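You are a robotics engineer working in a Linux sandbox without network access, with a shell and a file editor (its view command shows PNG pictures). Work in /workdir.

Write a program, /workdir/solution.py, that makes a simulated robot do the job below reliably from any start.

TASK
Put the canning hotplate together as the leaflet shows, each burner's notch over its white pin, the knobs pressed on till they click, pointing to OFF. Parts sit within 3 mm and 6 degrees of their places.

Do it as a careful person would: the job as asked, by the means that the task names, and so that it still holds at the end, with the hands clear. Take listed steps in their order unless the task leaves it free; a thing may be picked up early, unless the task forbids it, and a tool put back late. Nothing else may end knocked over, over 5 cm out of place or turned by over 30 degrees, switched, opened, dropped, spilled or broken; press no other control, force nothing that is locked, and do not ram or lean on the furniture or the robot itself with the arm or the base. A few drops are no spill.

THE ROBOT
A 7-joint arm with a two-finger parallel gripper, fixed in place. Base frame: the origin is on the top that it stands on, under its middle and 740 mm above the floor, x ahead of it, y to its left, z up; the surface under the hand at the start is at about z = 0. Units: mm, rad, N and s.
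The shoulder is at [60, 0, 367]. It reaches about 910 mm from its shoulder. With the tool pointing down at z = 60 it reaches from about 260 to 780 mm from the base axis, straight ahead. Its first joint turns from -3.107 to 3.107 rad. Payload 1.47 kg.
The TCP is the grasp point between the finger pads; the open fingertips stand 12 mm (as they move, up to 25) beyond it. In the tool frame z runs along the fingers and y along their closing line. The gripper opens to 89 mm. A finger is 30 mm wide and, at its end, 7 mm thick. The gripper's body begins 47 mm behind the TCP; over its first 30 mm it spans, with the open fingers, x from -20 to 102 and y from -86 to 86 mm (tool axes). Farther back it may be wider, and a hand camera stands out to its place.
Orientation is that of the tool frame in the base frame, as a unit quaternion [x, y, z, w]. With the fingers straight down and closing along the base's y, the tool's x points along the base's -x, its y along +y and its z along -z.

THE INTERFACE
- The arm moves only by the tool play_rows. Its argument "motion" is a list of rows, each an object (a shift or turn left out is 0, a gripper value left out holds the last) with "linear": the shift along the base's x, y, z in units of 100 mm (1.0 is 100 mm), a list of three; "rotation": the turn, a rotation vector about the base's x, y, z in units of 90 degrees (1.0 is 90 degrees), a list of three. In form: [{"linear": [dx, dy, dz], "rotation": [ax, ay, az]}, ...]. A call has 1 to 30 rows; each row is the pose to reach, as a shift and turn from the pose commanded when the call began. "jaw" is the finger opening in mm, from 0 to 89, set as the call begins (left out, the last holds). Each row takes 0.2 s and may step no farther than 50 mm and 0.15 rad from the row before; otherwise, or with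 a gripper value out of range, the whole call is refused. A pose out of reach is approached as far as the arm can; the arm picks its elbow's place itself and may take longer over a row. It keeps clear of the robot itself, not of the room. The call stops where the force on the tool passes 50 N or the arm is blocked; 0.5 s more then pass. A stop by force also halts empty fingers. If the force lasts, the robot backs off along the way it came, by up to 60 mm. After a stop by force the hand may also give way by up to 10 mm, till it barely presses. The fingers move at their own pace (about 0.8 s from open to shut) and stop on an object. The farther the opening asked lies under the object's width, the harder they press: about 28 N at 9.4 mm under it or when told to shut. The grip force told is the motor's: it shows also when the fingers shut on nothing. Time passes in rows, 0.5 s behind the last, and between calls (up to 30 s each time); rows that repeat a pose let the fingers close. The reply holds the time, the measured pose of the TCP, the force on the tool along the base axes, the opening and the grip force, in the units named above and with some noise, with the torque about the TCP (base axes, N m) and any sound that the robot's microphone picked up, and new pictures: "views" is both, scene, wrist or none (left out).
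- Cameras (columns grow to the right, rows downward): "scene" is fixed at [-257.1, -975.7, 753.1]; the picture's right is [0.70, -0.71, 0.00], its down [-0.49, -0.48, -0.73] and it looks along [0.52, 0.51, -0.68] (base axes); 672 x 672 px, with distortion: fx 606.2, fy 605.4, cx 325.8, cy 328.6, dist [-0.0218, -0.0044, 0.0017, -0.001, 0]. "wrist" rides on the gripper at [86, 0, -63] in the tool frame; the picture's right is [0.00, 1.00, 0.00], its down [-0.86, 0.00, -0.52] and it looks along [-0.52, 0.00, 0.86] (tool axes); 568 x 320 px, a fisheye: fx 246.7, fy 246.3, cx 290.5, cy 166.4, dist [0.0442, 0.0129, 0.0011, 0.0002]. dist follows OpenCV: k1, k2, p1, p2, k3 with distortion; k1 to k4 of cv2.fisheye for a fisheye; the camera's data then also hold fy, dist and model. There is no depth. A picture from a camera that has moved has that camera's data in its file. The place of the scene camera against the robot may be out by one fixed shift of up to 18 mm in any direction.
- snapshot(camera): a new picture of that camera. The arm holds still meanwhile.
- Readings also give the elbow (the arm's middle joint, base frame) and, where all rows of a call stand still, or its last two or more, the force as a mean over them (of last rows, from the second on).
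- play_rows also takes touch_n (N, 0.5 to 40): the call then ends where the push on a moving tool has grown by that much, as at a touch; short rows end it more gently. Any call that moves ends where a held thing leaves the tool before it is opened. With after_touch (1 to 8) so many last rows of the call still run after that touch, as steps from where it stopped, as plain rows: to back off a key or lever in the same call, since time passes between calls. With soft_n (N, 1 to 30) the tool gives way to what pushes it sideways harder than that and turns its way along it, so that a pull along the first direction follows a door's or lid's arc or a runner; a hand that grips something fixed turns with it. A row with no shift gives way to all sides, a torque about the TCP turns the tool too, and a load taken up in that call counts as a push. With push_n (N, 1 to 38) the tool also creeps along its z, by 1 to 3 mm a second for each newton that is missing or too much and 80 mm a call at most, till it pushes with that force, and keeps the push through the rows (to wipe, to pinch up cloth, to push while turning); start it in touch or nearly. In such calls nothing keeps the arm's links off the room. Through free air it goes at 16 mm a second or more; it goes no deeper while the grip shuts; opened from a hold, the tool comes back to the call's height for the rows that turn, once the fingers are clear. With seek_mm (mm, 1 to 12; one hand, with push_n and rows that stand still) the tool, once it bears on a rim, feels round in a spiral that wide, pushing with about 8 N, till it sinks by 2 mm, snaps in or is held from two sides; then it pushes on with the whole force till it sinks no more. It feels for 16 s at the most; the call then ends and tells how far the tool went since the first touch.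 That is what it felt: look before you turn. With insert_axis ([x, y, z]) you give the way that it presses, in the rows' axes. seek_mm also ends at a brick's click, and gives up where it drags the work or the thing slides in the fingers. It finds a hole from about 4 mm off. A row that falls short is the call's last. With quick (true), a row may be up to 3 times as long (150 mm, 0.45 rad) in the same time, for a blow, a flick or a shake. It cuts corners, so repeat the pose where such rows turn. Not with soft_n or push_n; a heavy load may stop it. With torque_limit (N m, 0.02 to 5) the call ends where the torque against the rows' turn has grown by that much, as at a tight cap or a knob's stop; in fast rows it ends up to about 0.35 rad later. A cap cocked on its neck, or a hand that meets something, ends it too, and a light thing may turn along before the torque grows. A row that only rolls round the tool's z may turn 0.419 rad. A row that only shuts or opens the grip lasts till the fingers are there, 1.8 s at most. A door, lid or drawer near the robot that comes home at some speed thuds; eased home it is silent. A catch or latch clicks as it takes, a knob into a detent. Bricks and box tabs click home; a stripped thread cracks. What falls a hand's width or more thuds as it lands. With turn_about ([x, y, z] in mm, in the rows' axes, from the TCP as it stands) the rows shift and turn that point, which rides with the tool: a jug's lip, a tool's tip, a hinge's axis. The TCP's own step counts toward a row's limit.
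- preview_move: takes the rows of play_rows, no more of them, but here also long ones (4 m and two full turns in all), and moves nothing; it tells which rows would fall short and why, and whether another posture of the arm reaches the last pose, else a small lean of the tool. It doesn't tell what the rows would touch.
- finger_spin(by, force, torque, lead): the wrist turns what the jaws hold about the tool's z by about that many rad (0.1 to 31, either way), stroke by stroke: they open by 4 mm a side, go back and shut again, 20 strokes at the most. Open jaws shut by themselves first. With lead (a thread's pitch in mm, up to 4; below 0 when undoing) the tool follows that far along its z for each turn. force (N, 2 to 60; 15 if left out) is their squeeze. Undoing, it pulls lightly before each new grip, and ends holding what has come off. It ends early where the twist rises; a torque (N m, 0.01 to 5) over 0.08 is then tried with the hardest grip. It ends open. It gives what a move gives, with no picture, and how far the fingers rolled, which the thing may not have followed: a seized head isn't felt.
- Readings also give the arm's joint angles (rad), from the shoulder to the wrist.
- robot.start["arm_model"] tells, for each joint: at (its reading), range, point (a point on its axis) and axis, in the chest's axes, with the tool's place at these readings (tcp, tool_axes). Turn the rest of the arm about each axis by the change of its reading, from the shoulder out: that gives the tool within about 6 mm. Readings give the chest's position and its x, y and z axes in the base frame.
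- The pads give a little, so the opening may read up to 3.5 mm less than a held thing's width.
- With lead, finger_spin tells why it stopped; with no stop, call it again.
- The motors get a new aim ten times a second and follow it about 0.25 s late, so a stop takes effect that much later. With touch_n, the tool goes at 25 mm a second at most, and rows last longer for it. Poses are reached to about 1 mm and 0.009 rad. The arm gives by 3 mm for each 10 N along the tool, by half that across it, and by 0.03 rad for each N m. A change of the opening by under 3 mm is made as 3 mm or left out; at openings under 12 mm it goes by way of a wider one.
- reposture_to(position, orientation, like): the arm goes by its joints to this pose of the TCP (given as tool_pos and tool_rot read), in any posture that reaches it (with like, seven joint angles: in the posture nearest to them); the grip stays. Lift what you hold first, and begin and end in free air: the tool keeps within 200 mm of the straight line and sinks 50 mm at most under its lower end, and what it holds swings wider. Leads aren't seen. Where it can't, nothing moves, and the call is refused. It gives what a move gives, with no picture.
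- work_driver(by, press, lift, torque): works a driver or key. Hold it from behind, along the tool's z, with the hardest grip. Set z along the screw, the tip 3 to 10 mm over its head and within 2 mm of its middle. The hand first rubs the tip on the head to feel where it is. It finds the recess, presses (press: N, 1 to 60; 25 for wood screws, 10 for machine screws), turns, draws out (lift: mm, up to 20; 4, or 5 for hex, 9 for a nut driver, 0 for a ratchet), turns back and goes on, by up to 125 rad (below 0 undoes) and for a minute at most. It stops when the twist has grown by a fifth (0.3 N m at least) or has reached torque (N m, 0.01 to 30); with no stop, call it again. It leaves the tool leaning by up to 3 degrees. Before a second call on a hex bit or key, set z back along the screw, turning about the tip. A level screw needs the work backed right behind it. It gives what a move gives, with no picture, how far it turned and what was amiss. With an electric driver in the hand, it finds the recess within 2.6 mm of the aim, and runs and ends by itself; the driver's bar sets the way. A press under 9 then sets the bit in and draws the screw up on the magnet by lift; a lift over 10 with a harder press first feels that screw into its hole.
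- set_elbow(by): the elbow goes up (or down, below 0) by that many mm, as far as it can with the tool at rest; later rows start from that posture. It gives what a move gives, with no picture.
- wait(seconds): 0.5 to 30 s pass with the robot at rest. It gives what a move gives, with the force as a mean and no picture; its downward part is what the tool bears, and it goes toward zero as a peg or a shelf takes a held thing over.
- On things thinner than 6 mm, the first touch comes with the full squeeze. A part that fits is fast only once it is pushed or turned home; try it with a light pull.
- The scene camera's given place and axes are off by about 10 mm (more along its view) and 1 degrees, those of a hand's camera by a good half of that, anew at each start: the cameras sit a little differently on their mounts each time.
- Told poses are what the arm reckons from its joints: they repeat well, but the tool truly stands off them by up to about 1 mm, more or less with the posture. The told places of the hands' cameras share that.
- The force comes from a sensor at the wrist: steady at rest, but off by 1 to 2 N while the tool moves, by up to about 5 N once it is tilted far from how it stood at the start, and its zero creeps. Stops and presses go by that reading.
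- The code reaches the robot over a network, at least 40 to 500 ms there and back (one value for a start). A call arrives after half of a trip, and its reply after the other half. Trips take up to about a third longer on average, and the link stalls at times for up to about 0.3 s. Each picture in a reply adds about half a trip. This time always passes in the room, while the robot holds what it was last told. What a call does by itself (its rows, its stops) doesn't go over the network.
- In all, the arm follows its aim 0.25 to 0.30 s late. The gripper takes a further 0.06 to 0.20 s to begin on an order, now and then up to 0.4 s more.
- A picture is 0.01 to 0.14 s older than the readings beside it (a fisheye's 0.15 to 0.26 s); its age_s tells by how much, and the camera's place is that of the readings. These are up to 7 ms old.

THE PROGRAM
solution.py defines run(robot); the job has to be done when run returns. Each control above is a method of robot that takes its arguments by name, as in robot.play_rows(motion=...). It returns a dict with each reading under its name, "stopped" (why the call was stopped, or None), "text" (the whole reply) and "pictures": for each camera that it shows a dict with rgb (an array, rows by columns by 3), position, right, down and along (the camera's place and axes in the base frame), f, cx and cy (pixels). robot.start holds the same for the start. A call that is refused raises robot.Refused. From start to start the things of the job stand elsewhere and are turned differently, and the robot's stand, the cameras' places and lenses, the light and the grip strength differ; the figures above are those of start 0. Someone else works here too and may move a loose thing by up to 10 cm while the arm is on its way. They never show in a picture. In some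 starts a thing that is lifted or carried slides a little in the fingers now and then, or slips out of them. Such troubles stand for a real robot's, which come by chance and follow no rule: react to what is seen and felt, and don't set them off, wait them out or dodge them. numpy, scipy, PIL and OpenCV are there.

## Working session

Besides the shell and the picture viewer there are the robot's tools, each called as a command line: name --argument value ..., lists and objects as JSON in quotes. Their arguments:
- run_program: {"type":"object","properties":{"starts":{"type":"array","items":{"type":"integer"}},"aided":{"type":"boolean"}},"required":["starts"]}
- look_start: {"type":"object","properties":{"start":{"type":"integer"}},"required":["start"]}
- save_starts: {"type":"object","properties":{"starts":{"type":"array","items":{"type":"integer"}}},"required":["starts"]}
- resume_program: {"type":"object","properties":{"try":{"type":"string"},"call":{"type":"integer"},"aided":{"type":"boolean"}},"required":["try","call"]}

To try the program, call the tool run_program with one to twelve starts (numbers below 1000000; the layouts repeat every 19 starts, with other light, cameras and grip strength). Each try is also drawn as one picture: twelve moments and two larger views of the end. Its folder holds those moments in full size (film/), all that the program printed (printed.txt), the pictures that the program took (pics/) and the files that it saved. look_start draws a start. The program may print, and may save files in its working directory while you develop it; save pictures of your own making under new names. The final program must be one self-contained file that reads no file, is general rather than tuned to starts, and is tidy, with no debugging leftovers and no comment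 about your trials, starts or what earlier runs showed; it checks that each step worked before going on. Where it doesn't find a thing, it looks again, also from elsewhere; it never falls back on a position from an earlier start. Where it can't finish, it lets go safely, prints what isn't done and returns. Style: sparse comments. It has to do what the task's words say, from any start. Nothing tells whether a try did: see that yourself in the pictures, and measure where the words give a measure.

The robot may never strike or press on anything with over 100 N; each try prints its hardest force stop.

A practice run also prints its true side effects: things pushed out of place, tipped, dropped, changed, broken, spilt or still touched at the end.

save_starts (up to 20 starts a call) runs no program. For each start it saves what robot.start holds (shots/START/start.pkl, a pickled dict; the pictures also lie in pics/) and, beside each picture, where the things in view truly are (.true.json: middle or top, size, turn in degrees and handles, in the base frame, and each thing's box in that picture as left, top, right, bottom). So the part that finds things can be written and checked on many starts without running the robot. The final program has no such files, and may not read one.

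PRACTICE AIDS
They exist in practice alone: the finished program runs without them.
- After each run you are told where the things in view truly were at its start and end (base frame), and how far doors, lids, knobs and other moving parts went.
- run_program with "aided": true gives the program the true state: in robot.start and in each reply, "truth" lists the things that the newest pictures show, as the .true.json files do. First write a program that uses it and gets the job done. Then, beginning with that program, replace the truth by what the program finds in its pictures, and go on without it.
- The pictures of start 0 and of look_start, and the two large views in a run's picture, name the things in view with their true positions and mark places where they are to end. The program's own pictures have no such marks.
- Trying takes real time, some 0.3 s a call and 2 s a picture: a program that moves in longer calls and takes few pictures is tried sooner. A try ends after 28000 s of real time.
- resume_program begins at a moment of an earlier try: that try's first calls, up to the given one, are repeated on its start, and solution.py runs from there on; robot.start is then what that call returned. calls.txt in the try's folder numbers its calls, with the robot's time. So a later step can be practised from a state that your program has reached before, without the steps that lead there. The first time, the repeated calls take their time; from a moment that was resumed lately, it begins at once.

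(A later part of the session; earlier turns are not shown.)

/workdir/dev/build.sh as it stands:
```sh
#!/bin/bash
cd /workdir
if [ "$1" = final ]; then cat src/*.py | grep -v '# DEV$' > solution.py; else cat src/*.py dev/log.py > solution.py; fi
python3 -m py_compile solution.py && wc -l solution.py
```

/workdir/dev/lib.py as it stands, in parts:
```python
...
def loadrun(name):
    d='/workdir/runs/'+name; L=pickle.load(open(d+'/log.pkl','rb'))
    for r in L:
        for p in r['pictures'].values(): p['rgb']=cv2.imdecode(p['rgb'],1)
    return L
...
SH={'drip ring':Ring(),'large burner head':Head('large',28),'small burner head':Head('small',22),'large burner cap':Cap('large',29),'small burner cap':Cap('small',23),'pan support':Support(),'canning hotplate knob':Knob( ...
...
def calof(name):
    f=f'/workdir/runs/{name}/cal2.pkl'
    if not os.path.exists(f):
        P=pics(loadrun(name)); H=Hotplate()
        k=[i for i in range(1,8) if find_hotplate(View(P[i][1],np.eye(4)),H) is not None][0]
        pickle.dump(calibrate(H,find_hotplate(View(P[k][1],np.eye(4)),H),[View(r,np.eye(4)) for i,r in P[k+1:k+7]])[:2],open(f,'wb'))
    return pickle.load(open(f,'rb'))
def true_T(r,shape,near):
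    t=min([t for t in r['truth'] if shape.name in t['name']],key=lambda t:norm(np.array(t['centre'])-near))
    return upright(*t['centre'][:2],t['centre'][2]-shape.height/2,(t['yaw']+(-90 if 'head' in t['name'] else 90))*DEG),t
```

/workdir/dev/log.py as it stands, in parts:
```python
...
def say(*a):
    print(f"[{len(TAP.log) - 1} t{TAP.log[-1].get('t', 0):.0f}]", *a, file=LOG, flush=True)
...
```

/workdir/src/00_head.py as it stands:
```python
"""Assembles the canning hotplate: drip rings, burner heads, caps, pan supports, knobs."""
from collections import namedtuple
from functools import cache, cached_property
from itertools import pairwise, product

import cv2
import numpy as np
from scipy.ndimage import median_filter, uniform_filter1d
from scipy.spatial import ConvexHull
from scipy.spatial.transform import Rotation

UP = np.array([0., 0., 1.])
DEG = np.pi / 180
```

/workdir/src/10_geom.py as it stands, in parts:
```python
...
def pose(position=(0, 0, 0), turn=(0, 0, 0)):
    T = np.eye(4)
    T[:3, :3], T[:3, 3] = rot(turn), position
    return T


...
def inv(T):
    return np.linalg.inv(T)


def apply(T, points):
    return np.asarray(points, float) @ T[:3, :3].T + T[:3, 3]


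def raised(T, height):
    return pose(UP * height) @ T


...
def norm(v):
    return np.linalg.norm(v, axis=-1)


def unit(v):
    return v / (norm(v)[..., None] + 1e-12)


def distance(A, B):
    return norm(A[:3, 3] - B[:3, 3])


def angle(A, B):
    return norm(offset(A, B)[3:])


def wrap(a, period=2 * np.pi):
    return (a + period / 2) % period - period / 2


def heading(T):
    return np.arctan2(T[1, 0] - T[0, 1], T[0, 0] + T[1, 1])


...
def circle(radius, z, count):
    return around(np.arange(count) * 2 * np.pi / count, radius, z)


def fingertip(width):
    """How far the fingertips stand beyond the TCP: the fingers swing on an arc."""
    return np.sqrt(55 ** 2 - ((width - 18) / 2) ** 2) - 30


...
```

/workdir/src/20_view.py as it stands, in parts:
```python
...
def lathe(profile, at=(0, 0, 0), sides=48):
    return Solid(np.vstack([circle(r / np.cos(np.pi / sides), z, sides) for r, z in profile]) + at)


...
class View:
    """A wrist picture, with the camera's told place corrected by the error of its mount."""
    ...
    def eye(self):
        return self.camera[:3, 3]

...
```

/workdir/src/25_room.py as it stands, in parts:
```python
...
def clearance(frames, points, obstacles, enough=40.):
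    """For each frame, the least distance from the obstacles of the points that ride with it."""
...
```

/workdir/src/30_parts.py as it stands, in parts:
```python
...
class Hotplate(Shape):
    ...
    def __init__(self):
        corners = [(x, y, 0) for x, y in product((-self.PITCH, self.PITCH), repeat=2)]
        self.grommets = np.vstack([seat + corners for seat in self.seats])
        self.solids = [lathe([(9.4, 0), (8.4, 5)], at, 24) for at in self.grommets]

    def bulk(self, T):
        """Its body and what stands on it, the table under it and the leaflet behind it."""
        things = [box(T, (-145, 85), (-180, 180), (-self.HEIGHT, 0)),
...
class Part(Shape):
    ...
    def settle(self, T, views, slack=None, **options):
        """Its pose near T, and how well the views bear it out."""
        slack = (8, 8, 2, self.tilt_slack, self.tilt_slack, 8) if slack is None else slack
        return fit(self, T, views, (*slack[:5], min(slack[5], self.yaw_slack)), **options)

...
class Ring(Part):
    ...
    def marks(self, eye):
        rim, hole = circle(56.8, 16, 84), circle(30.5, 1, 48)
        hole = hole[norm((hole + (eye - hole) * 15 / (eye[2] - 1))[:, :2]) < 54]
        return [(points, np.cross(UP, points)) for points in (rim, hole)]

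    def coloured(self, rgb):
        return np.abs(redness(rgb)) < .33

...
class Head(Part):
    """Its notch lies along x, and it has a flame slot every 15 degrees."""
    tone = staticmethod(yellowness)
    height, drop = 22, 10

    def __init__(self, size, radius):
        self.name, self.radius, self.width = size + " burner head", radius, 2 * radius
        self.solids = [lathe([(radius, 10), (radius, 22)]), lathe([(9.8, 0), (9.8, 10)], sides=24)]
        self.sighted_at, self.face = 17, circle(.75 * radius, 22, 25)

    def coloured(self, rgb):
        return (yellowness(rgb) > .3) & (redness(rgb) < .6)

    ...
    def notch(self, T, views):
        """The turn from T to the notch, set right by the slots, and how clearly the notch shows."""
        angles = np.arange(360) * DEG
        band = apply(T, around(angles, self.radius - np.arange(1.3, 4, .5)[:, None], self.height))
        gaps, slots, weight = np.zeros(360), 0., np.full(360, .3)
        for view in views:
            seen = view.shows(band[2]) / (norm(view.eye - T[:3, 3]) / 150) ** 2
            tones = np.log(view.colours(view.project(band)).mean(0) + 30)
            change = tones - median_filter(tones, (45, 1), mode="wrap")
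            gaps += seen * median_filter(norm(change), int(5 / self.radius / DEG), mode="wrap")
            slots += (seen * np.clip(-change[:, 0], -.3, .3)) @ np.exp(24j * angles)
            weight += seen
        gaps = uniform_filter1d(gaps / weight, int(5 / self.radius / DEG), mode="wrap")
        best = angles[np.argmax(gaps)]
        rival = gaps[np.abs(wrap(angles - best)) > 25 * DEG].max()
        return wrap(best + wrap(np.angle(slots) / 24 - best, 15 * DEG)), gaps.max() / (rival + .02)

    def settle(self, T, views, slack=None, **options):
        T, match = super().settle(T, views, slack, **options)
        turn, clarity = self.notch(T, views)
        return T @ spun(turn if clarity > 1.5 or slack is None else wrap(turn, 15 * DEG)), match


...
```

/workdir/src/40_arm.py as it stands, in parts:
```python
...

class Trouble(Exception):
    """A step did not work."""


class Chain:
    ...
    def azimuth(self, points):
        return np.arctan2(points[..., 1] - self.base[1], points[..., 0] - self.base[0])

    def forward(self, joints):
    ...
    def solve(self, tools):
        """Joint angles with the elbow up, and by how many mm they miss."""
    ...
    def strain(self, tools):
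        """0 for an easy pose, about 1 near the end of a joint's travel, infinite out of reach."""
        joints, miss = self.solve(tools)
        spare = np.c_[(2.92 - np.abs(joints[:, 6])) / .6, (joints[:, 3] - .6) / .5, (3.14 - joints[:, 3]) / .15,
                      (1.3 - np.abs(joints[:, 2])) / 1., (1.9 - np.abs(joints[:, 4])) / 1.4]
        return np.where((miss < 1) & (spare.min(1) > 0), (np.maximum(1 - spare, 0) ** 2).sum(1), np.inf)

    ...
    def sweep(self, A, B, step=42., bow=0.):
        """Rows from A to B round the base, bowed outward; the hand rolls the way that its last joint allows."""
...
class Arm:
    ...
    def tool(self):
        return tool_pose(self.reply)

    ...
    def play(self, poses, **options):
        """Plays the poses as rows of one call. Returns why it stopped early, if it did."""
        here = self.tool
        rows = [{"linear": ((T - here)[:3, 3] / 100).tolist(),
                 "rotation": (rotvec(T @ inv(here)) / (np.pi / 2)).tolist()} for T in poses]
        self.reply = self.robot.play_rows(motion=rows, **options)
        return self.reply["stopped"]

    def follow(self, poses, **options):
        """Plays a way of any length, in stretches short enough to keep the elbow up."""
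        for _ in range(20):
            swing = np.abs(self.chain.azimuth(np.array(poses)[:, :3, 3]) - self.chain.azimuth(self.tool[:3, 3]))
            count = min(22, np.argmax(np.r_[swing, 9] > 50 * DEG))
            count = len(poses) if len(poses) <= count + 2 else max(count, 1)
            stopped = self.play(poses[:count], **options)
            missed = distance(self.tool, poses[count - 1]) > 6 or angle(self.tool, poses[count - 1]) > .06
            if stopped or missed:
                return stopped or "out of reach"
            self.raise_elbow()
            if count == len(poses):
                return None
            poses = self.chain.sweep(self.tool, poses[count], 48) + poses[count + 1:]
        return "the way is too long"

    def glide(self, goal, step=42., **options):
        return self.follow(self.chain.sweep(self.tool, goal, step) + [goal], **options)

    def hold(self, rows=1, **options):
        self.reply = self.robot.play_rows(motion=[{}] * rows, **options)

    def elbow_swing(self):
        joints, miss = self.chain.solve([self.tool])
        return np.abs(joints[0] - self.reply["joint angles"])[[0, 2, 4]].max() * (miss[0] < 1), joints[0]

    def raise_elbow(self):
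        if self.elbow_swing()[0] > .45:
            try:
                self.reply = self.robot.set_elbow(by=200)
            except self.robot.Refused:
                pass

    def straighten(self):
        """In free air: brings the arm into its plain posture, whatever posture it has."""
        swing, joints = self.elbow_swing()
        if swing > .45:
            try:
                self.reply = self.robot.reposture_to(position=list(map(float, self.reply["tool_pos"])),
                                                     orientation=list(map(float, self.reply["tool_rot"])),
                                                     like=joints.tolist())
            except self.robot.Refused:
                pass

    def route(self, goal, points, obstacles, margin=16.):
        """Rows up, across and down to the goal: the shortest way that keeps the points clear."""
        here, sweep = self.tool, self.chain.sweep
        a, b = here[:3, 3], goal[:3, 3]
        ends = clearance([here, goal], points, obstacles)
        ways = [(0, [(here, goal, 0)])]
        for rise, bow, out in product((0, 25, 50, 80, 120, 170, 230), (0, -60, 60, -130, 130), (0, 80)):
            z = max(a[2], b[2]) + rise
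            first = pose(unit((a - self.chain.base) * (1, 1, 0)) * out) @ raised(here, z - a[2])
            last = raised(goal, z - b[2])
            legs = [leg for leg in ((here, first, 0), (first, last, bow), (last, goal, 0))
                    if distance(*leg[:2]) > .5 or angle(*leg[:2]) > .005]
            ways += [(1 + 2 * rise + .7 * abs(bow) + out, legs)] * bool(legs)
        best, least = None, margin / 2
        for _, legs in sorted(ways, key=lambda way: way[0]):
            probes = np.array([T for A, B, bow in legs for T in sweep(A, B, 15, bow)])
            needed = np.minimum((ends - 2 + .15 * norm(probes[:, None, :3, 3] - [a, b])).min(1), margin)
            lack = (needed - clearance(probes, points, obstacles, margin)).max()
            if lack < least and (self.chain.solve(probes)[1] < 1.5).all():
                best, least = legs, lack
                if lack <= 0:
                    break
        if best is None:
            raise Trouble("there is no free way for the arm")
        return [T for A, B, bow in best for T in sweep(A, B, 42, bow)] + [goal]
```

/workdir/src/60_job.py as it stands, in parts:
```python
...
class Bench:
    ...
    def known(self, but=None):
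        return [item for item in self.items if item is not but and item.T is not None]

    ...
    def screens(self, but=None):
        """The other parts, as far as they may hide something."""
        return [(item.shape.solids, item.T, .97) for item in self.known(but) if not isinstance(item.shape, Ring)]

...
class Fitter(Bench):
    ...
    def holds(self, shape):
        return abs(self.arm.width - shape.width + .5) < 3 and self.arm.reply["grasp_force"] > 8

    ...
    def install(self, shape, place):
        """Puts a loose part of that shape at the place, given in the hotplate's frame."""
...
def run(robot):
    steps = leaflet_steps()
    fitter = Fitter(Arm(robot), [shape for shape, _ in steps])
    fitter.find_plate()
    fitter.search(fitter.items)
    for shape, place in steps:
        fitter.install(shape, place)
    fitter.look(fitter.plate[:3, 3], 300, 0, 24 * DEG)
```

View /workdir/dev/a.png

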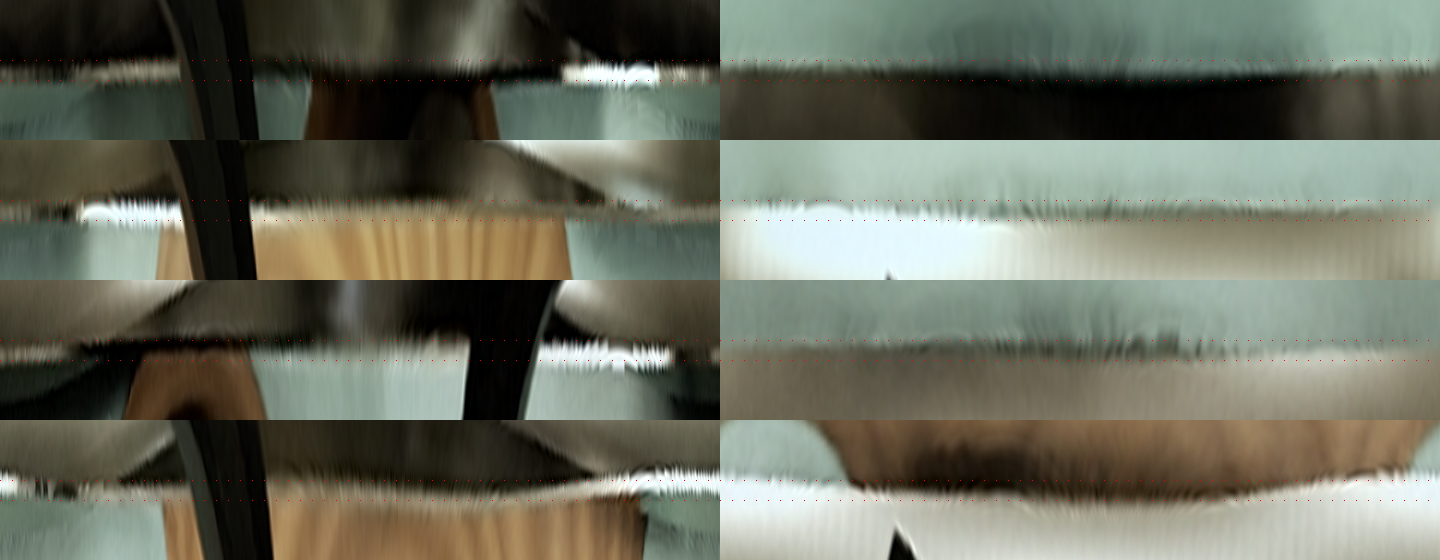

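```bash
cd /workdir/dev; cat > t12.py <<'E'
from lib import *
class R2(Ring):
    def __init__(s,rims,hole,n=84): Ring.__init__(s); s.rims,s.hole,s.n=rims,hole,n
    def marks(self, eye):
        hole = circle(self.hole, 1, 72)
        hole = hole[norm((hole + (eye - hole) * 15 / (eye[2] - 1))[:, :2]) < 54]
        return [(points, np.cross(UP, points)) for points in [circle(r,16,self.n) for r in self.rims]+[hole]]
rng=np.random.default_rng(0)
D=[]
for n,ids in (('012_start17',(38,41,46,63,66)),('012_start0',(43,46,62,64))):
    L=loadrun(n); plate,mount=calof(n)
    for i in ids:
        v=View(L[i],mount); T,t=true_T(L[i],Ring(),v.tool[:3,3]); D.append((v,T,plate[:3,3]-(290,-330,58)))
for name,R in (('old',Ring()),('mid',R2([57.2],31)),('two',R2([56.5,58],31,60)),('two2',R2([56.3,57.8],30.8,60)),('hole',R2([],31))):
  for reaches in ((12,8,5,3,2,2),):
    E=[]
    for v,T,off in D:
        pads=v.tool@pose(UP*(fingertip(5)-6)); e=[]
        for k in range(4):
            T0=pads@pose(rng.normal(0,1,3)*(1.5,.4,1.5),rng.normal(0,1.5*DEG,3))@inv(pads)@T
            Tf,m=R.settle(T0,[v],(4,1,4,3,7,3),anchor=pads,reaches=reaches)
            e.append(np.r_[apply(Tf,UP*8)-apply(T,UP*8)-off,m])
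        E.append(e)
    E=np.array(E); print(name,'rms',np.sqrt((E[...,:3]**2).mean((0,1))),'m',E[...,3].mean().round(2),E[...,3].min().round(2),'scatter',E[...,:3].std(1).mean().round(2),'xy',norm(E[...,:2]).mean(1))
E
python3 t12.py
```

```text
old rms [0.9  1.02 1.36] m 0.87 0.8 scatter 0.18 xy [1.57 1.58 1.65 2.12 1.32 0.94 0.28 0.96 0.9 ]
mid rms [1.03 0.7  1.23] m 0.88 0.77 scatter 0.15 xy [1.14 1.16 1.17 1.51 0.79 1.22 1.22 1.28 1.48]
two rms [0.34 0.47 0.43] m 0.88 0.72 scatter 0.05 xy [0.78 0.85 0.63 0.36 0.5  0.57 0.19 0.68 0.32]
two2 rms [0.41 0.38 0.64] m 0.88 0.8 scatter 0.04 xy [0.59 0.72 0.47 0.65 0.22 0.49 0.4  0.87 0.35]
hole rms [0.41 0.82 1.3 ] m 0.97 0.74 scatter 0.23 xy [1.03 0.86 1.72 0.36 0.75 0.4  0.19 0.61 0.32]
```

```bash
cd /workdir; python3 - <<'E'
p='src/30_parts.py'; s=open(p).read()
a=s.index("        rim, hole = circle(56.8"); b=s.index("    def coloured(self, rgb):\n        return np.abs(redness")
s=s[:a]+'''        hole = circle(30.9, 1, 72)
        hole = hole[norm((hole + (eye - hole) * 15 / (eye[2] - 1))[:, :2]) < 54]
        return [(points, np.cross(UP, points)) for points in (circle(56.4, 16, 60), circle(57.9, 16, 60), hole)]

'''+s[b:]
s=s.replace("slots += (seen * np.clip(-change[:, 0], -.3, .3))","slots += (seen * np.clip(change[:, 0], -.3, .3))")
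s=s.replace("Its notch lies along x, and it has a flame slot every 15 degrees.","Its notch lies along x, midway between two of the flame slots, which are 15 degrees apart.")
s=s.replace('''for at in self.grommets]

''','''for at in self.grommets]
        self.bosses = [lathe([(28.5, 0), (28.5, 12)], at, 16) for at in self.seats]

''')
open(p,'w').write(s)

p='src/40_arm.py'; s=open(p).read()
s=s.replace("(3.14 - joints[:, 3]) / .15,","(FOLDED - joints[:, 3]) / .15,")
s=s.replace("(np.maximum(1 - spare, 0) ** 2).sum(1), np.inf)","np.maximum(1 - spare, 0) ** 2 @ (1, 1, 3, 1, 1), np.inf)")
s=s.replace('''class Trouble(Exception):''','''FOLDED = 3.1  # with the elbow bent farther, the arm begins to swing it round


class Trouble(Exception):''')
a=s.index("    def follow(self"); b=s.index("    def glide(self")
s=s[:a]+'''    def follow(self, poses, **options):
        """Plays a way of any length, in stretches short enough to keep the elbow up."""
        most = 22
        for _ in range(30):
            swing = np.abs(self.chain.azimuth(np.array(poses)[:, :3, 3]) - self.chain.azimuth(self.tool[:3, 3]))
            count = min(most, np.argmax(np.r_[swing, 9] > 50 * DEG))
            count = len(poses) if len(poses) <= count + 2 else max(count, 1)
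            start = self.tool
            stopped = self.play(poses[:count], **options)
            if stopped and "robot's body" in stopped and most > 2 and distance(start, self.tool) < 3:
                say('blocked')  # DEV
                most = 2
                continue
            missed = distance(self.tool, poses[count - 1]) > 6 or angle(self.tool, poses[count - 1]) > .06
            if stopped or missed:
                return stopped or "out of reach"
            self.raise_elbow()
            if count == len(poses):
                return None
            poses = self.chain.sweep(self.tool, poses[count], 48) + poses[count + 1:]
        return "the way is too long"

'''+s[b:]
a=s.index("    def elbow_swing(self"); b=s.index("    def route(self")
s=s[:a]+'''    def raise_elbow(self):
        joints, miss = self.chain.solve([self.tool])
        if miss[0] < 1 and norm(self.chain.forward(joints)[1][0, 3] - self.reply["elbow"]) > 110:
            say('elbow', self.reply['joint angles'], joints[0])  # DEV
            with suppress(self.robot.Refused):
                self.reply = self.robot.set_elbow(by=200)

    def straighten(self):
        """In free air: brings the arm into its plain posture, whatever posture it has."""
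        joints, miss = self.chain.solve([self.tool])
        if miss[0] < 1 and np.abs(joints[0] - self.reply["joint angles"]).max() > .45:
            with suppress(self.robot.Refused):
                self.reply = self.robot.reposture_to(position=list(map(float, self.reply["tool_pos"])),
                                                     orientation=list(map(float, self.reply["tool_rot"])),
                                                     like=joints[0].tolist())

'''+s[b:]
a=s.index("        ends = clearance([here"); 
s=s[:a]+'''        ends, bends = clearance([here, goal], points, obstacles), self.chain.solve([here, goal])[0][:, 3]
        outward = unit((np.array([a, b]) - self.chain.base) * (1, 1, 0)) * (bends[:, None] > 2.85)
        ways = [(0, [(here, goal, 0)])]
        for rise, bow, out in product((0, 25, 50, 80, 120, 170, 230), (0, -60, 60, -130, 130), (0, 35, 80)):
            z = max(a[2], b[2]) + rise
            first, last = [pose(away * out) @ raised(T, z - T[2, 3]) for T, away in zip((here, goal), outward)]
            legs = [leg for leg in ((here, first, 0), (first, last, bow), (last, goal, 0))
                    if distance(*leg[:2]) > .5 or angle(*leg[:2]) > .005]
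            if legs and (outward.any() or not out):
                ways.append((1 + 2 * rise + .7 * abs(bow) + out, legs))
        best, least = None, margin / 2
        for _, legs in sorted(ways, key=lambda way: way[0]):
            probes = np.array([T for A, B, bow in legs for T in sweep(A, B, 15, bow)])
            needed = np.minimum((ends - 2 + .15 * norm(probes[:, None, :3, 3] - [a, b])).min(1), margin)
            lack = (needed - clearance(probes, points, obstacles, margin)).max()
            if lack < least:
                joints, miss = self.chain.solve(probes)
                lack = max(lack, 150 * (joints[:, 3].max() - max(FOLDED - .06, bends.max() + .01)))
                if lack < least and miss.max() < 1.5:
                    best, least = legs, lack
                    if lack <= 0:
                        break
        if best is None:
            raise Trouble("there is no free way for the arm")
        return [T for A, B, bow in best for T in sweep(A, B, 42, bow)] + [goal]
'''
open(p,'w').write(s)
p='src/00_head.py'; s=open(p).read()
s=s.replace("from functools","from contextlib import suppress\nfrom functools")
open(p,'w').write(s)
p='src/60_job.py'; s=open(p).read()
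s=s.replace('''        return [(item.shape.solids, item.T, .97) for item in self.known(but) if not isinstance(item.shape, Ring)]''','''        others = [(item.shape.solids, item.T, .97) for item in self.known(but) if not isinstance(item.shape, Ring)]
        return others + [(self.hotplate.bosses, self.plate, .97)]''')
open(p,'w').write(s)
E
cd dev; python3 - <<'E'
from lib import *
for n,ids in (('012_start17',(73,75,80,82,84,89,91)),('012_start0',(70,72,77,79,81,86,88,91))):
    L=loadrun(n); plate,mount=calof(n)
    for i in ids:
        v=View(L[i],mount); S=SH['small burner head' if i>=(91 if '17' in n else 88) else 'large burner head']
        T,t=true_T(L[i],S,v.tool[:3,3]); Tf,m=S.settle(T,[v],(2,2,2,2,2,2))
        print(n,i,round(wrap(heading(Tf)-heading(T))/DEG,1),round(S.notch(Tf,[v])[1],1),round(m,2))
E
timeout 400 python3 t10.py 0 1 8 14 17 4
```

```text
012_start17 73 -1.0 3.1 0.96
012_start17 75 0.4 1.0 0.95
012_start17 80 0.1 1.1 0.85
012_start17 82 0.8 1.7 0.85
012_start17 84 1.2 1.8 0.8
012_start17 89 -0.6 2.1 0.77
012_start17 91 -0.6 1.6 0.93
012_start0 70 1.2 2.6 0.95
012_start0 72 0.3 2.1 0.86
012_start0 77 0.8 1.4 0.95
012_start0 79 0.4 1.5 0.95
012_start0 81 -1.2 1.8 0.92
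012_start0 86 -0.3 2.6 0.93
012_start0 88 -1.4 1.9 0.86
012_start0 91 -0.2 1.0 0.96
0 1.9/13 (17,104) 0.2/0 (13,104) 1.1/0 (12,95) 2.1/12 (15,120) 0.8/0 (10,107) 0.5/0 (9,107) 0.7/10 (18,113) 0.7/20 (14,138) 5.7/24 (11,97) 1.7/0 (27,97) 10
1 1.8/13 (14,104) 0.6/0 (14,104) 1.1/0 (12,95) 2.3/12 (19,95) 0.8/0 (10,107) 0.5/0 (9,107) 0.7/10 (20,113) 0.5/10 (13,113) 5.7/24 (11,97) 1.5/0 (17,97) 9
8 1.8/13 (15,104) 0.2/0 (13,104) 1.1/0 (13,95) 2.7/12 (28,120) 0.5/0 (9,107) 0.6/12 (9,107) 0.7/10 (19,113) 1.0/20 (13,113) 5.7/24 (11,97) 1.6/0 (23,97) 6
14 1.8/13 (16,104) 0.2/0 (13,104) 2.0/0 (29,95) 2.3/12 (16,120) 0.5/0 (9,107) 1.5/0 (10,107) 0.7/10 (20,138) 0.8/20 (15,168) 5.7/24 (11,97) 1.6/0 (22,97) 9
17 1.8/13 (14,104) 0.3/0 (13,104) 1.3/0 (17,95) 2.5/12 (23,95) 0.6/0 (10,107) 0.6/0 (8,107) 0.7/10 (23,168) 1.4/20 (14,113) 5.7/24 (11,97) 1.5/0 (15,97) 9
4 0.2/0 (13,104) 0.2/0 (14,104) 1.2/0 (17,95) 1.5/0 (15,95) 0.5/0 (9,107) 0.6/0 (10,107) 0.7/10 (19,113) 0.4/0 (22,113) 1.3/0 (9,97) 2.5/16 (10,122) 6
```

```bash
cd /workdir; python3 - <<'E'
p='src/60_job.py'; s=open(p).read()
s=s.replace('''    for shape, place in steps:
        fitter.install(shape, place)
''','''    for shape, place in steps:
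        for attempt in range(3):
            try:
                fitter.install(shape, place)
                break
            except Trouble as trouble:
                say('TROUBLE', trouble)  # DEV
                if fitter.holds(shape) or attempt == 2:
                    raise
''')
open(p,'w').write(s)
E
dev/build.sh
```

```text
1233 solution.py
```

run_program --starts '[17,0,8,4]' --aided true

```text
start 17: the program ran to its end; ended at 692 s after 249 calls; force stops 0; side effects: none; picture: runs/015_start17/film.png
truly, at the start (base frame, mm): canning hotplate middle [270.0, -330.0, 40.0], turned -90.0 degrees; drip ring middle [187.0, 55.0, 16.0], turned -90.0 degrees; large burner head middle [257.0, -577.0, 19.0], turned 168.0 degrees; large burner cap middle [367.0, -36.0, 16.0], turned -29.0 degrees; pan support middle [430.0, 95.0, 28.0], turned 0.0 degrees; drip ring middle [167.0, -744.0, 16.0], turned 92.0 degrees; small burner head middle [267.0, -69.0, 19.0], turned 58.0 degrees; small burner cap middle [346.0, -568.0, 16.0], turned 171.0 degrees; pan support middle [347.0, -766.0, 28.0], turned -11.0 degrees; canning hotplate knob middle [180.0, -80.0, 21.0], turned -50.0 degrees; canning hotplate knob middle [32.0, -581.0, 13.0], turned -9.0 degrees; canning hotplate leaflet middle [530.0, -330.0, 133.0], turned -90.0 degrees
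truly, at the end (base frame, mm): canning hotplate middle [270.0, -330.0, 40.0], turned -90.0 degrees; drip ring middle [290.0, -244.0, 66.0], turned -164.0 degrees; large burner head middle [290.0, -244.0, 71.0], turned -88.0 degrees; large burner cap middle [290.0, -244.0, 84.0], turned -73.0 degrees; pan support middle [290.0, -244.0, 82.0], turned -90.0 degrees; drip ring middle [290.0, -416.0, 66.0], turned 107.0 degrees; small burner head middle [291.0, -416.0, 71.0], turned -91.0 degrees; small burner cap middle [290.0, -416.0, 84.0], turned 170.0 degrees; pan support middle [289.0, -417.0, 82.0], turned -90.0 degrees; canning hotplate knob middle [180.0, -80.0, 21.0], turned -50.0 degrees; canning hotplate knob middle [179.0, -244.0, 73.0], turned -90.0 degrees; burner board middle [275.0, 5.0, 4.0], turned -90.0 degrees; yellow napkin middle [543.0, 122.0, 20.0], its own corners [[592.0, 221.0, 4.0], [539.0, 141.0, 1.0], [527.0, 23.0, 1.0], [551.0, 141.0, 62.0]], 17% lying open; canning hotplate leaflet middle [530.0, -330.0, 133.0], turned -90.0 degrees
Traceback (most recent call last):
  File "solution.py", line 1230, in run
    try: _run(TAP)
         ~~~~^^^^^
  File "solution.py", line 1184, in run
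    fitter.install(shape, place)
    ~~~~~~~~~~~~~~^^^^^^^^^^^^^^
  File "solution.py", line 1152, in install
    held, seat = self.take(item, self.plate @ place)
                 ~~~~~~~~~^^^^^^^^^^^^^^^^^^^^^^^^^^
  File "solution.py", line 1059, in take
    self.examine(item)
    ~~~~~~~~~~~~^^^^^^
  File "solution.py", line 1020, in examine
    raise Trouble(f"the {item.shape.name} could not be made out")
<run_path>.Trouble: the knob could not be made out

calls 250 real 1068 cpu 46 sim 691.2

start 0: the program ran to its end; ended at 330 s after 157 calls; force stops 0; side effects: pan support is still touched; picture: runs/015_start0/film.png
truly, at the start (base frame, mm): canning hotplate middle [270.0, -330.0, 40.0], turned -90.0 degrees; drip ring middle [187.0, 55.0, 16.0], turned -90.0 degrees; large burner head middle [285.0, -580.0, 19.0], turned -125.0 degrees; large burner cap middle [380.0, -80.0, 16.0], turned -90.0 degrees; pan support middle [357.0, 66.0, 28.0], turned 8.0 degrees; drip ring middle [103.0, -696.0, 14.0], turned -112.0 degrees; small burner head middle [285.0, -80.0, 19.0], turned -55.0 degrees; small burner cap middle [373.0, -574.0, 16.0], turned -105.0 degrees; pan support middle [391.0, -737.0, 28.0], turned 136.0 degrees; canning hotplate knob middle [180.0, -80.0, 21.0], turned -50.0 degrees; canning hotplate knob middle [91.0, -576.0, 13.0], turned 93.0 degrees
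truly, at the end (base frame, mm): canning hotplate middle [270.0, -330.0, 40.0], turned -90.0 degrees; drip ring middle [290.0, -244.0, 66.0], turned -165.0 degrees; large burner head middle [290.0, -244.0, 71.0], turned -90.0 degrees; large burner cap middle [290.0, -244.0, 84.0], turned -135.0 degrees; pan support middle [290.0, -244.0, 82.0], turned -90.0 degrees; drip ring middle [290.0, -416.0, 66.0], turned -83.0 degrees; small burner head middle [291.0, -416.0, 71.0], turned -88.0 degrees; small burner cap middle [291.0, -415.0, 84.0], turned -103.0 degrees; pan support middle [282.0, -419.0, 92.0], turned 180.0 degrees; canning hotplate knob middle [180.0, -80.0, 21.0], turned -50.0 degrees; canning hotplate knob middle [91.0, -576.0, 13.0], turned 93.0 degrees; second burner board middle [275.0, -665.0, 4.0], turned -90.0 degrees; canning hotplate leaflet middle [530.0, -330.0, 133.0], turned -90.0 degrees; burner board middle [275.0, 5.0, 4.0], turned -90.0 degrees
Traceback (most recent call last):
  File "solution.py", line 1230, in run
    try: _run(TAP)
         ~~~~^^^^^
  File "solution.py", line 1184, in run
    fitter.install(shape, place)
    ~~~~~~~~~~~~~~^^^^^^^^^^^^^^
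  File "solution.py", line 1155, in install
    held, seat = self.line_up(item, held, seat)
                 ~~~~~~~~~~~~^^^^^^^^^^^^^^^^^^
  File "solution.py", line 1115, in line_up
    self.check_hold(item, arm.glide(hover @ held, 10))
    ~~~~~~~~~~~~~~~^^^^^^^^^^^^^^^^^^^^^^^^^^^^^^^^^^^
  File "solution.py", line 1090, in check_hold
    raise Trouble(f"the {item.shape.name} could not be carried ({stopped})")
<run_path>.Trouble: the pan support could not be carried (out of reach)

calls 158 real 579 cpu 28 sim 329.6

start 8: the program ran to its end; ended at 279 s after 126 calls; force stops 0; side effects: small cover is still touched; picture: runs/015_start8/film.png
truly, at the start (base frame, mm): canning hotplate middle [284.0, -340.0, 40.0], turned -91.0 degrees; drip ring middle [187.0, 55.0, 16.0], turned -90.0 degrees; large burner head middle [305.0, -627.0, 19.0], turned -102.0 degrees; large burner cap middle [380.0, -80.0, 16.0], turned -90.0 degrees; pan support middle [381.0, 117.0, 28.0], turned -152.0 degrees; drip ring middle [130.0, -717.0, 16.0], turned 65.0 degrees; small burner head middle [276.0, -104.0, 19.0], turned 83.0 degrees; small burner cap middle [380.0, -580.0, 16.0], turned -90.0 degrees; pan support middle [357.0, -772.0, 28.0], turned -58.0 degrees; canning hotplate knob middle [180.0, -80.0, 21.0], turned -50.0 degrees; canning hotplate knob middle [114.0, -568.0, 18.0], turned 59.0 degrees; canning hotplate leaflet middle [530.0, -330.0, 133.0], turned -90.0 degrees; second burner board middle [275.0, -665.0, 4.0], turned -90.0 degrees
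truly, at the end (base frame, mm): canning hotplate middle [284.0, -340.0, 40.0], turned -91.0 degrees; drip ring middle [305.0, -254.0, 66.0], turned -164.0 degrees; large burner head middle [305.0, -254.0, 71.0], turned -87.0 degrees; large burner cap middle [304.0, -254.0, 84.0], turned -122.0 degrees; pan support middle [381.0, 117.0, 28.0], turned -152.0 degrees; drip ring middle [304.0, -426.0, 66.0], turned 94.0 degrees; small burner head middle [304.0, -426.0, 71.0], turned -90.0 degrees; small burner cap middle [310.0, -420.0, 90.0], turned -90.0 degrees; pan support middle [357.0, -772.0, 28.0], turned -58.0 degrees; canning hotplate knob middle [180.0, -80.0, 21.0], turned -50.0 degrees; canning hotplate knob middle [114.0, -568.0, 18.0], turned 59.0 degrees; canning hotplate leaflet middle [530.0, -330.0, 133.0], turned -90.0 degrees; second burner board middle [275.0, -665.0, 4.0], turned -90.0 degrees; burner board middle [275.0, 5.0, 4.0], turned -90.0 degrees
Traceback (most recent call last):
  File "solution.py", line 1230, in run
    try: _run(TAP)
         ~~~~^^^^^
  File "solution.py", line 1184, in run
    fitter.install(shape, place)
    ~~~~~~~~~~~~~~^^^^^^^^^^^^^^
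  File "solution.py", line 1155, in install
    held, seat = self.line_up(item, held, seat)
                 ~~~~~~~~~~~~^^^^^^^^^^^^^^^^^^
  File "solution.py", line 1115, in line_up
    self.check_hold(item, arm.glide(hover @ held, 10))
    ~~~~~~~~~~~~~~~^^^^^^^^^^^^^^^^^^^^^^^^^^^^^^^^^^^
  File "solution.py", line 1090, in check_hold
    raise Trouble(f"the {item.shape.name} could not be carried ({stopped})")
<run_path>.Trouble: the small burner cap could not be carried (out of reach)

calls 127 real 433 cpu 22 sim 278.6

start 4: the program ran to its end; ended at 287 s after 139 calls; force stops 0; side effects: small cover is still touched; picture: runs/015_start4/film.png
truly, at the start (base frame, mm): canning hotplate middle [320.0, 120.0, 40.0], turned -90.0 degrees; drip ring middle [237.0, 505.0, 16.0], turned -90.0 degrees; large burner head middle [349.0, -133.0, 19.0], turned 167.0 degrees; large burner cap middle [424.0, 387.0, 16.0], turned 131.0 degrees; pan support middle [460.0, 567.0, 28.0], turned 175.0 degrees; drip ring middle [189.0, -281.0, 16.0], turned -30.0 degrees; small burner head middle [337.0, 425.0, 19.0], turned -180.0 degrees; small burner cap middle [451.0, -138.0, 16.0], turned -125.0 degrees; pan support middle [460.0, -284.0, 28.0], turned 49.0 degrees; canning hotplate knob middle [230.0, 370.0, 21.0], turned -50.0 degrees; canning hotplate knob middle [244.0, -118.0, 21.0], turned -110.0 degrees; burner board middle [325.0, 455.0, 4.0], turned -90.0 degrees; canning hotplate leaflet middle [580.0, 120.0, 133.0], turned -90.0 degrees
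truly, at the end (base frame, mm): canning hotplate middle [320.0, 120.0, 40.0], turned -90.0 degrees; drip ring middle [340.0, 205.0, 66.0], turned -118.0 degrees; large burner head middle [340.0, 205.0, 71.0], turned -88.0 degrees; large burner cap middle [340.0, 204.0, 84.0], turned 117.0 degrees; pan support middle [460.0, 567.0, 28.0], turned 175.0 degrees; drip ring middle [340.0, 34.0, 66.0], turned 45.0 degrees; small burner head middle [340.0, 35.0, 72.0], turned -91.0 degrees; small burner cap middle [340.0, 36.0, 85.0], turned -94.0 degrees; pan support middle [460.0, -284.0, 28.0], turned 49.0 degrees; canning hotplate knob middle [230.0, 370.0, 21.0], turned -50.0 degrees; canning hotplate knob middle [244.0, -118.0, 21.0], turned -110.0 degrees; canning hotplate leaflet middle [580.0, 120.0, 133.0], turned -90.0 degrees; second burner board middle [325.0, -215.0, 4.0], turned -90.0 degrees; burner board middle [325.0, 455.0, 4.0], turned -90.0 degrees
Traceback (most recent call last):
  File "solution.py", line 1230, in run
    try: _run(TAP)
         ~~~~^^^^^
  File "solution.py", line 1184, in run
    fitter.install(shape, place)
    ~~~~~~~~~~~~~~^^^^^^^^^^^^^^
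  File "solution.py", line 1155, in install
    held, seat = self.line_up(item, held, seat)
                 ~~~~~~~~~~~~^^^^^^^^^^^^^^^^^^
  File "solution.py", line 1115, in line_up
    self.check_hold(item, arm.glide(hover @ held, 10))
    ~~~~~~~~~~~~~~~^^^^^^^^^^^^^^^^^^^^^^^^^^^^^^^^^^^
  File "solution.py", line 1090, in check_hold
    raise Trouble(f"the {item.shape.name} could not be carried ({stopped})")
<run_path>.Trouble: the small burner cap could not be carried (out of reach)

calls 140 real 572 cpu 23 sim 287.0
```

```bash
cd /workdir/runs; cat > ../dev/s.sh <<'E'
#!/bin/bash
# compact view of say.txt
grep -v sight /workdir/runs/$1/say.txt | sed -E "s/stopped in row ([0-9]+): the force on the tool changed by as much/touch\1/; s/; the commanded pose is now the measured one//; s/it sank and bears again, or is held from two sides/sank/; s/the tool went since the first touch/went/; s/  +/ /g; s/\[ /[/g; s/ \]/]/g" | cut -c1-${2:-230}
E
chmod +x ../dev/s.sh; ../dev/s.sh 015_start17
```

```text
[10 t25] elbow [-0.316, 0.834, -0.909, 1.503, 0.524, 1.574, -0.36] [-1. 0.6 -0. 1.5 -0. 1.5 -0.]
[15 t37] elbow [-0.201, -0.414, -1.243, 2.665, 0.112, 0.592, 1.546] [-1.4 -0.1 -0. 2.6 0.7 0.7 1.1]
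[17 t40] plate [289.9 -329.7 57.9] [-0.06, -0.0, -0.01] [1.7 2.3 0.2] 0.9991666666666666
[23 t65] elbow [1.049, -0.764, -1.473, 2.927, -0.71, 0.97, 1.033] [-0.1 -0.2 -0. 3. 0.3 0.8 0.3]
[25 t68] plan drip ring cost 2.0 = 1.6 + 0.2 + 0.2 rolls -85 -89 lean 13
[27 t74] take drip ring [187.2 54.9 9.] tilt 1.0 m 0.85 n 3 moved [-0.2 0.3 -0.2 0. 0.2 0.] ERR [0. -0.1 1.] tilt 0
[29 t79] shut 5.6 27.0 None [-0.1 0.3 0.5 0.2 -0.2 0.2] [-0.1, 0.0, 0.0]
[33 t87] hand m 0.92 [1.9 -0.6 -6.7 0.9 -5.2 0.] plate 1.00 [-0.2 0.2 -0.1 0. 0. -0.] [0.0, 0.0, -0.7] [-0.03, -0.04, 0.0] ERR [-0.1 0.2 0.3] tilt 5
[35 t90] hand m 0.90 [-0. -0.2 0.7 -0.2 0. 0.] plate 1.00 [-0.2 0.3 0.3 -0. 0. -0.] [0.0, -0.2, -0.6] [-0.01, -0.04, 0.0] ERR [-0.1 0.3 1.2] tilt 0
[36 t97] down gap 1.0 [0.5 -0.1 1. 0.1 0.1 -0.] touch27 [0.1, -0.5, 0.1] [0.01, -0.02, 0.0]
[39 t101] sits drip ring m 0.93 [0.8 0. 0.2 0.1 0.1 0.] ERR [0. 0.2 0.4] tilt 0
[41 t107] plan drip ring cost 0.2 = 0.0 + 0.1 + 0.2 rolls 82 74 lean 0
[43 t115] take drip ring [166.9 -743.8 8.5] tilt 0.5 m 0.83 n 3 moved [0.3 -0.1 -1.1 0.2 7.9 -0.] ERR [-0.1 0.2 0.5] tilt 0
[45 t121] shut 5.9 27.0 None [0.1 0.2 0.5 -0.1 0.1 0.1] [-0.4, 0.1, 0.2]
[48 t127] hand m 0.90 [1. 0.2 0.2 -0.1 0.4 0.] plate 1.00 [0. -0.1 -0. 0. 0. -0.] [0.1, -0.2, -0.7] [0.06, 0.01, 0.0] ERR [0.6 0.5 0.7] tilt 0
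[50 t130] hand m 0.88 [0.1 0. 0.1 0.1 -0.4 0.] plate 0.99 [0. -0.3 -0. 0. 0. -0.] [-0.1, -0.4, -0.7] [0.09, -0.02, 0.0] ERR [-0.2 0.3 0.3] tilt 0
[51 t137] down gap 1.4 [-0.2 0. 1.4 -0. 0.1 -0.] touch26 [0.1, -0.4, 0.1] [0.04, 0.03, 0.0]
[54 t142] sits drip ring m 0.84 [-0.6 0.6 -0.2 -1.4 0.1 -0.] ERR [-0.8 -1. -0.6] tilt 0
[56 t146] plan large burner head cost 1.3 = 0.5 + 0.0 + 0.6 rolls -33 47 lean 0
[58 t154] take large burner head [256.6 -576.8 8.3] tilt 0.6 m 0.88 n 3 moved [0.8 -1. 1.6 -3.5 -2.6 0.5] ERR [-0.5 0.1 0.3] tilt 0 yaw -1.4
[60 t159] shut 55.1 27.6 None [-0.2 0. 0.2 -0.4 0. 0.1] [0.0, 0.0, 0.1]
[63 t167] hand m 0.90 [-0.1 0.2 -0.3 0.8 -0.3 2.5] plate 0.94 [0. -0.3 0.1 -0. -0. 0.] [0.1, -0.2, -2.3] [0.03, 0.0, 0.0] ERR [-0.4 0.4 -0.8] tilt 0 yaw 1.7
[65 t170] hand m 0.90 [0.3 -0.2 -0.3 -0.7 0.1 -2.6] plate 0.92 [-0.3 -0.3 0. 0. -0. 0.] [0.0, 0.0, -2.1] [0.01, -0.01, 0.0] ERR [-1.1 0. -0.7] tilt 1 yaw -1.4
[67 t173] hand m 0.88 [-0.2 -0.1 0. -0. 0.3 0.4] plate 0.93 [-0. -0.3 -0.1 0. -0. 0.] [0.1, -0.1, -2.0] [0.02, 0.0, 0.0] ERR [-0.8 0.1 -0.5] tilt 1 yaw -0.8
[68 t177] down gap 0.2 [0.1 -0.2 0.2 0.1 0.3 0.2] touch17 [0.1, 0.1, -2.2] [-0.01, 0.0, 0.0]
[71 t182] sits large burner head m 0.86 [0.6 -0.3 -0.9 0.6 -1.1 1.5] ERR [-0.6 0.1 -1.] tilt 0 yaw 0.6
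[73 t188] plan small burner head cost 2.4 = 1.2 + 0.0 + 0.9 rolls -15 -118 lean 12
[75 t196] take small burner head [266.9 -69.3 8.3] tilt 1.0 m 0.93 n 3 moved [-0.5 1. 0.9 2.9 1.3 1.3] ERR [-0.1 -0.1 0.3] tilt 0 yaw 0.2
[77 t201] shut 43.6 27.0 None [-0.4 -0.6 0.3 0.2 0.3 0.2] [0.0, -0.4, -0.2]
[80 t210] hand m 0.90 [-0.9 -0.9 0.3 -0.6 1.2 1.] plate 0.95 [0.1 0.5 -0.2 -0. 0. -0.] [0.3, 0.1, -1.4] [0.0, 0.04, -0.02] ERR [0.2 0.6 0.1] tilt 1 yaw 1.2
[82 t213] hand m 0.92 [0.7 0. 0.2 -0. -0.8 0.] plate 0.97 [-0. 0.4 -0. -0. 0. 0.] [0.3, -0.1, -1.5] [0.02, 0.04, -0.01] ERR [-0.6 0.3 0.2] tilt 1 yaw 1.0
[83 t218] down gap 0.5 [-0.5 -0.4 0.5 -0.2 -0.1 0.1] touch18 [0.2, 0.1, 0.2] [0.03, 0.03, 0.0]
[86 t222] sits small burner head m 0.98 [0.3 -0. 0.2 -0.3 -0.7 -0.9] ERR [-1.1 1.1 0.1] tilt 0 yaw 0.1
[89 t230] plan large burner cap cost 0.5 = 0.0 + 0.0 + 0.5 rolls 67 62 lean 0
[92 t240] take large burner cap [366.8 -35.9 8.4] tilt 0.7 m 1.00 n 3 moved [0.1 -0. -0.3 -0.4 0.3 0.] ERR [-0.2 0.2 0.4] tilt 0
[94 t245] shut 58.1 27.6 None [-0.2 0.2 -0.5 0.1 -0.1 -0.3] [-0.8, 0.0, 3.0]
[97 t251] hand m 0.75 [-0.5 0.1 -1.8 0.5 0.3 -0.] plate 0.94 [0.1 -0.2 0. 0. 0. 0.] [0.3, 0.0, -2.1] [0.01, 0.03, 0.0] ERR [-0.5 0.3 -0.5] tilt 1
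[99 t254] hand m 0.61 [-0.2 0.5 -3.2 -2.1 13.7 -0.1] plate 0.92 [0. -0.1 -0. 0. 0. 0.] [0.3, 0.0, -2.0] [0.01, 0.04, 0.0] ERR [0.4 1. -3.8] tilt 1
[101 t257] hand m 0.46 [0.5 -0.3 5.3 -1.4 -9.4 -0.6] plate 0.98 [0.1 0. 0. -0. 0. 0.] [0.6, 0.2, -1.9] [-0.03, 0.09, -0.01] ERR [1.2 1.2 1.3] tilt 15
[103 t260] hand m 0.60 [0.7 -0.4 -3.7 0.5 8.7 0.5] plate 0.92 [0. -0.3 0. -0. 0. 0.] [0.4, 0.1, -2.1] [-0.02, 0.05, 0.0] ERR [3.6 1.5 -1.8] tilt 7
[105 t264] hand m 0.48 [-3.9 0. -1.5 1.9 -1.9 0.4] plate 0.98 [-0. -0.2 0. 0. 0. -0.] [0.5, 0.0, -1.9] [0.0, 0.07, -0.01] ERR [-0.5 -0.1 -3.] tilt 14
[107 t268] down gap 2.6 [-0.4 -0. 2.6 0.4 0.1 -0.1] touch11 [0.4, 0.2, -1.8] [-0.03, 0.06, -0.01]
[108 t286] seek gap -4.7 ['mean force: [0.83, 1.58, 5.65]', 'went: [-0.1, 1.4, -1.8]']
[111 t292] sits large burner cap m 0.54 [0.8 0.6 0.5 0.6 -0.8 0.] ERR [0.5 0.6 0.2] tilt 0
[113 t297] plan small burner cap cost 0.6 = 0.0 + 0.0 + 0.6 rolls -27 -29 lean 0
[115 t304] take small burner cap [345.7 -567.8 8.4] tilt 0.4 m 1.00 n 3 moved [0.1 0.2 0.6 0.7 -0.8 -0.] ERR [-0.3 0.1 0.4] tilt 0
[117 t309] shut 45.2 27.9 None [-0.1 0.7 -0.4 0.2 0. 0.1] [0.1, 1.1, 2.5]
[120 t315] hand m 0.83 [0.1 -0.3 -0.5 -0.2 -0.6 0.] plate 1.00 [-0.3 0.2 -0.3 0. 0. 0.] [0.6, 0.0, -1.4] [0.01, 0.08, 0.0] ERR [-0.6 0.4 0.6] tilt 0
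[122 t318] hand m 0.68 [-0.5 0.9 -2.5 -1.2 17.8 0.1] plate 1.00 [-0.5 -0. -0.1 0. 0. 0.] [0.5, -0.1, -1.3] [0.01, 0.07, 0.0] ERR [0.9 -1.8 -1.9] tilt 0
[124 t321] hand m 0.91 [-0.5 -0.8 2.4 1.6 -17.6 0.1] plate 1.00 [-0.4 0.2 -0.1 0. 0. 0.] [0.4, 0.0, -1.4] [0.02, 0.03, 0.0] ERR [-0.2 0.4 0.9] tilt 17
[126 t325] hand m 0.62 [-0.3 0.1 -2.5 -0.8 17.4 -0.1] plate 1.00 [-0.3 0.2 -0.2 0. -0. 0.] [0.5, 0.2, -1.3] [-0.03, 0.08, 0.0] ERR [-0.1 -1.6 -2.3] tilt 1
[128 t328] hand m 0.86 [-0.4 -0.3 2.4 0.7 -17.3 0.] plate 1.00 [-0.4 0.1 -0.3 0. 0. 0.] [0.5, 0.1, -1.3] [0.01, 0.05, -0.01] ERR [-0.7 0.9 0.7] tilt 17
[130 t334] down gap 0.8 [-0.1 0.3 0.8 0.3 -0. 0.] touch13 [0.7, -0.2, 0.1] [0.01, 0.05, -0.01]
[133 t338] sits small burner cap m 0.98 [0. 0.5 0.6 -0.3 0.6 0.] ERR [-0.3 0.4 0.2] tilt 0
[136 t347] plan pan support cost 0.7 = 0.4 + 0.0 + 0.2 rolls 82 53 lean 10
[138 t354] take pan support [429.1 93.9 3.4] tilt 2.6 m 0.89 n 3 moved [0.4 -0.1 0.1 -0.1 -0.2 0.] ERR [-0.2 -0.3 -0.6] tilt 3 yaw -0.0
[140 t359] shut 5.9 28.1 None [-0.8 0. 0.4 0.2 0.1 -0.1] [0.4, 0.0, 0.1]
[144 t369] hand m 0.92 [-0.7 0.1 0.5 0.1 0. -0.] plate 1.00 [0.1 -0.2 -0. -0. 0. 0.] [0.6, 0.1, -3.5] [-0.01, 0.23, 0.0] ERR [0.5 0.3 -0.4] tilt 1 yaw 0.3
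[146 t372] hand m 0.85 [0.3 0. -0.2 -0. -0.1 0.1] plate 1.00 [-0.1 -0.2 -0.1 -0. 0. 0.] [0.8, 0.0, -3.2] [0.02, 0.27, 0.0] ERR [0.1 -0.3 -1.] tilt 0 yaw -0.2
[147 t376] down gap -0.4 [0.4 0.2 -0.4 -0.1 -0.1 -0.3] touch15 [0.7, 0.0, -3.0] [0.0, 0.22, -0.02]
[150 t381] sits pan support m 0.88 [-0. 0.1 -0.2 -0.2 0. -0.2] ERR [-0.4 -0.1 -0.8] tilt 0 yaw -0.2
[152 t386] plan pan support cost 1.6 = 1.0 + 0.1 + 0.1 rolls -33 -124 lean 30
[154 t392] take pan support [346.6 -764.7 3.5] tilt 3.6 m 0.99 n 3 moved [-0. 0.1 -0.1 -0. 0.1 -0.] ERR [-0.6 -0.2 -0.6] tilt 4 yaw 0.1
[156 t398] shut 5.9 27.0 None [-0.6 0.2 0.4 0.2 0. -0.1] [0.2, 0.4, -0.2]
[158 t404] elbow [0.147, 1.326, -1.363, 1.7, 0.815, 1.403, 1.752] [-0.7 0.6 -0.1 1.7 -0.4 1.2 2.5]
[160 t407] hand m 0.95 [0.1 0.7 0.1 -0. -0.5 -0.] plate 1.00 [-0.2 0.3 -0.2 0. -0. 0.] [0.3, -0.3, -3.4] [0.03, -0.13, 0.0] ERR [-0.5 0.8 -0.3] tilt 0 yaw -0.2
[162 t410] hand m 0.90 [0.1 -0.4 0.4 -0. -0.2 0.1] plate 1.00 [-0.1 0.1 -0. 0. -0. 0.] [0.3, -0.3, -3.7] [0.03, -0.11, 0.0] ERR [0. 0.1 -0.5] tilt 0 yaw -0.2
[163 t415] down gap -0.4 [-0.8 -0.5 -0.4 -0. 0. -0.2] touch15 [0.2, -0.1, -2.8] [0.01, -0.1, 0.01]
[166 t420] sits pan support m 0.87 [-0.6 -1. -0.5 0. -0. -0.1] ERR [-0. 0.5 -0.6] tilt 0 yaw -0.0
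[181 t471] TROUBLE the knob could not be made out
[184 t482] plan knob cost 1.5 = 1.0 + 0.0 + 0.2 rolls -4 -116 lean 0
[185 t486] elbow [-1.0, 0.915, -0.735, 1.7, 0.784, 0.848, -0.398] [-1.6 0.7 -0. 1.7 -0. 0.7 0.1]
[187 t488] take knob [31.5 -580.3 -0.] tilt 0.8 m 0.97 n 3 moved [0.2 0. 0.2 0.1 -0.4 -0.6] ERR [-0.4 0.6 -0.] tilt 0 yaw 1.3
[189 t493] shut 11.9 28.0 None [0.2 -0.5 -0.5 -0.1 0.2 0.] [0.6, 0.0, -0.1]
[192 t501] hand m 0.96 [1.2 0.3 -1.9 -0.4 -0.8 0.1] plate 1.00 [0.2 0.2 -0.1 0. 0. 0.] [0.6, -0.2, -0.3] [0.03, 0.08, 0.0] ERR [0.5 0.3 -1.3] tilt 1 yaw 0.1
[194 t504] hand m 0.93 [-0.9 0.2 1. -0.2 1.6 -0.2] plate 1.00 [-0.1 0.4 0. -0. 0. -0.] [0.5, 0.1, -0.2] [0.0, 0.08, 0.0] ERR [0.2 1.3 -0.] tilt 1 yaw -0.2
[195 t508] down gap 1.0 [0. 0.1 1. -0.1 0.3 -0.1] touch17 [0.7, 0.0, 0.0] [0.01, 0.1, 0.0]
[196 t516] press gap -0.2 ['mean force: [-1.07, 1.47, 8.89]', 'went: [0.3, 0.9, -1.1]', 'heard: snap', 'stopped in row 10: sank']
[199 t521] sits knob m 0.97 [0.1 -0.4 0.4 0.1 -0.4 0.6] ERR [-0.2 0.6 0.3] tilt 0 yaw 0.6
[215 t575] TROUBLE the knob could not be made out
[222 t602] elbow [0.559, -0.777, -0.855, 2.838, -0.641, 1.452, 0.079] [-0.3 -0.5 0. 2.9 -0.2 1.2 -0.4]
[233 t635] TROUBLE the knob could not be made out
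[249 t691] TROUBLE the knob could not be made out
```

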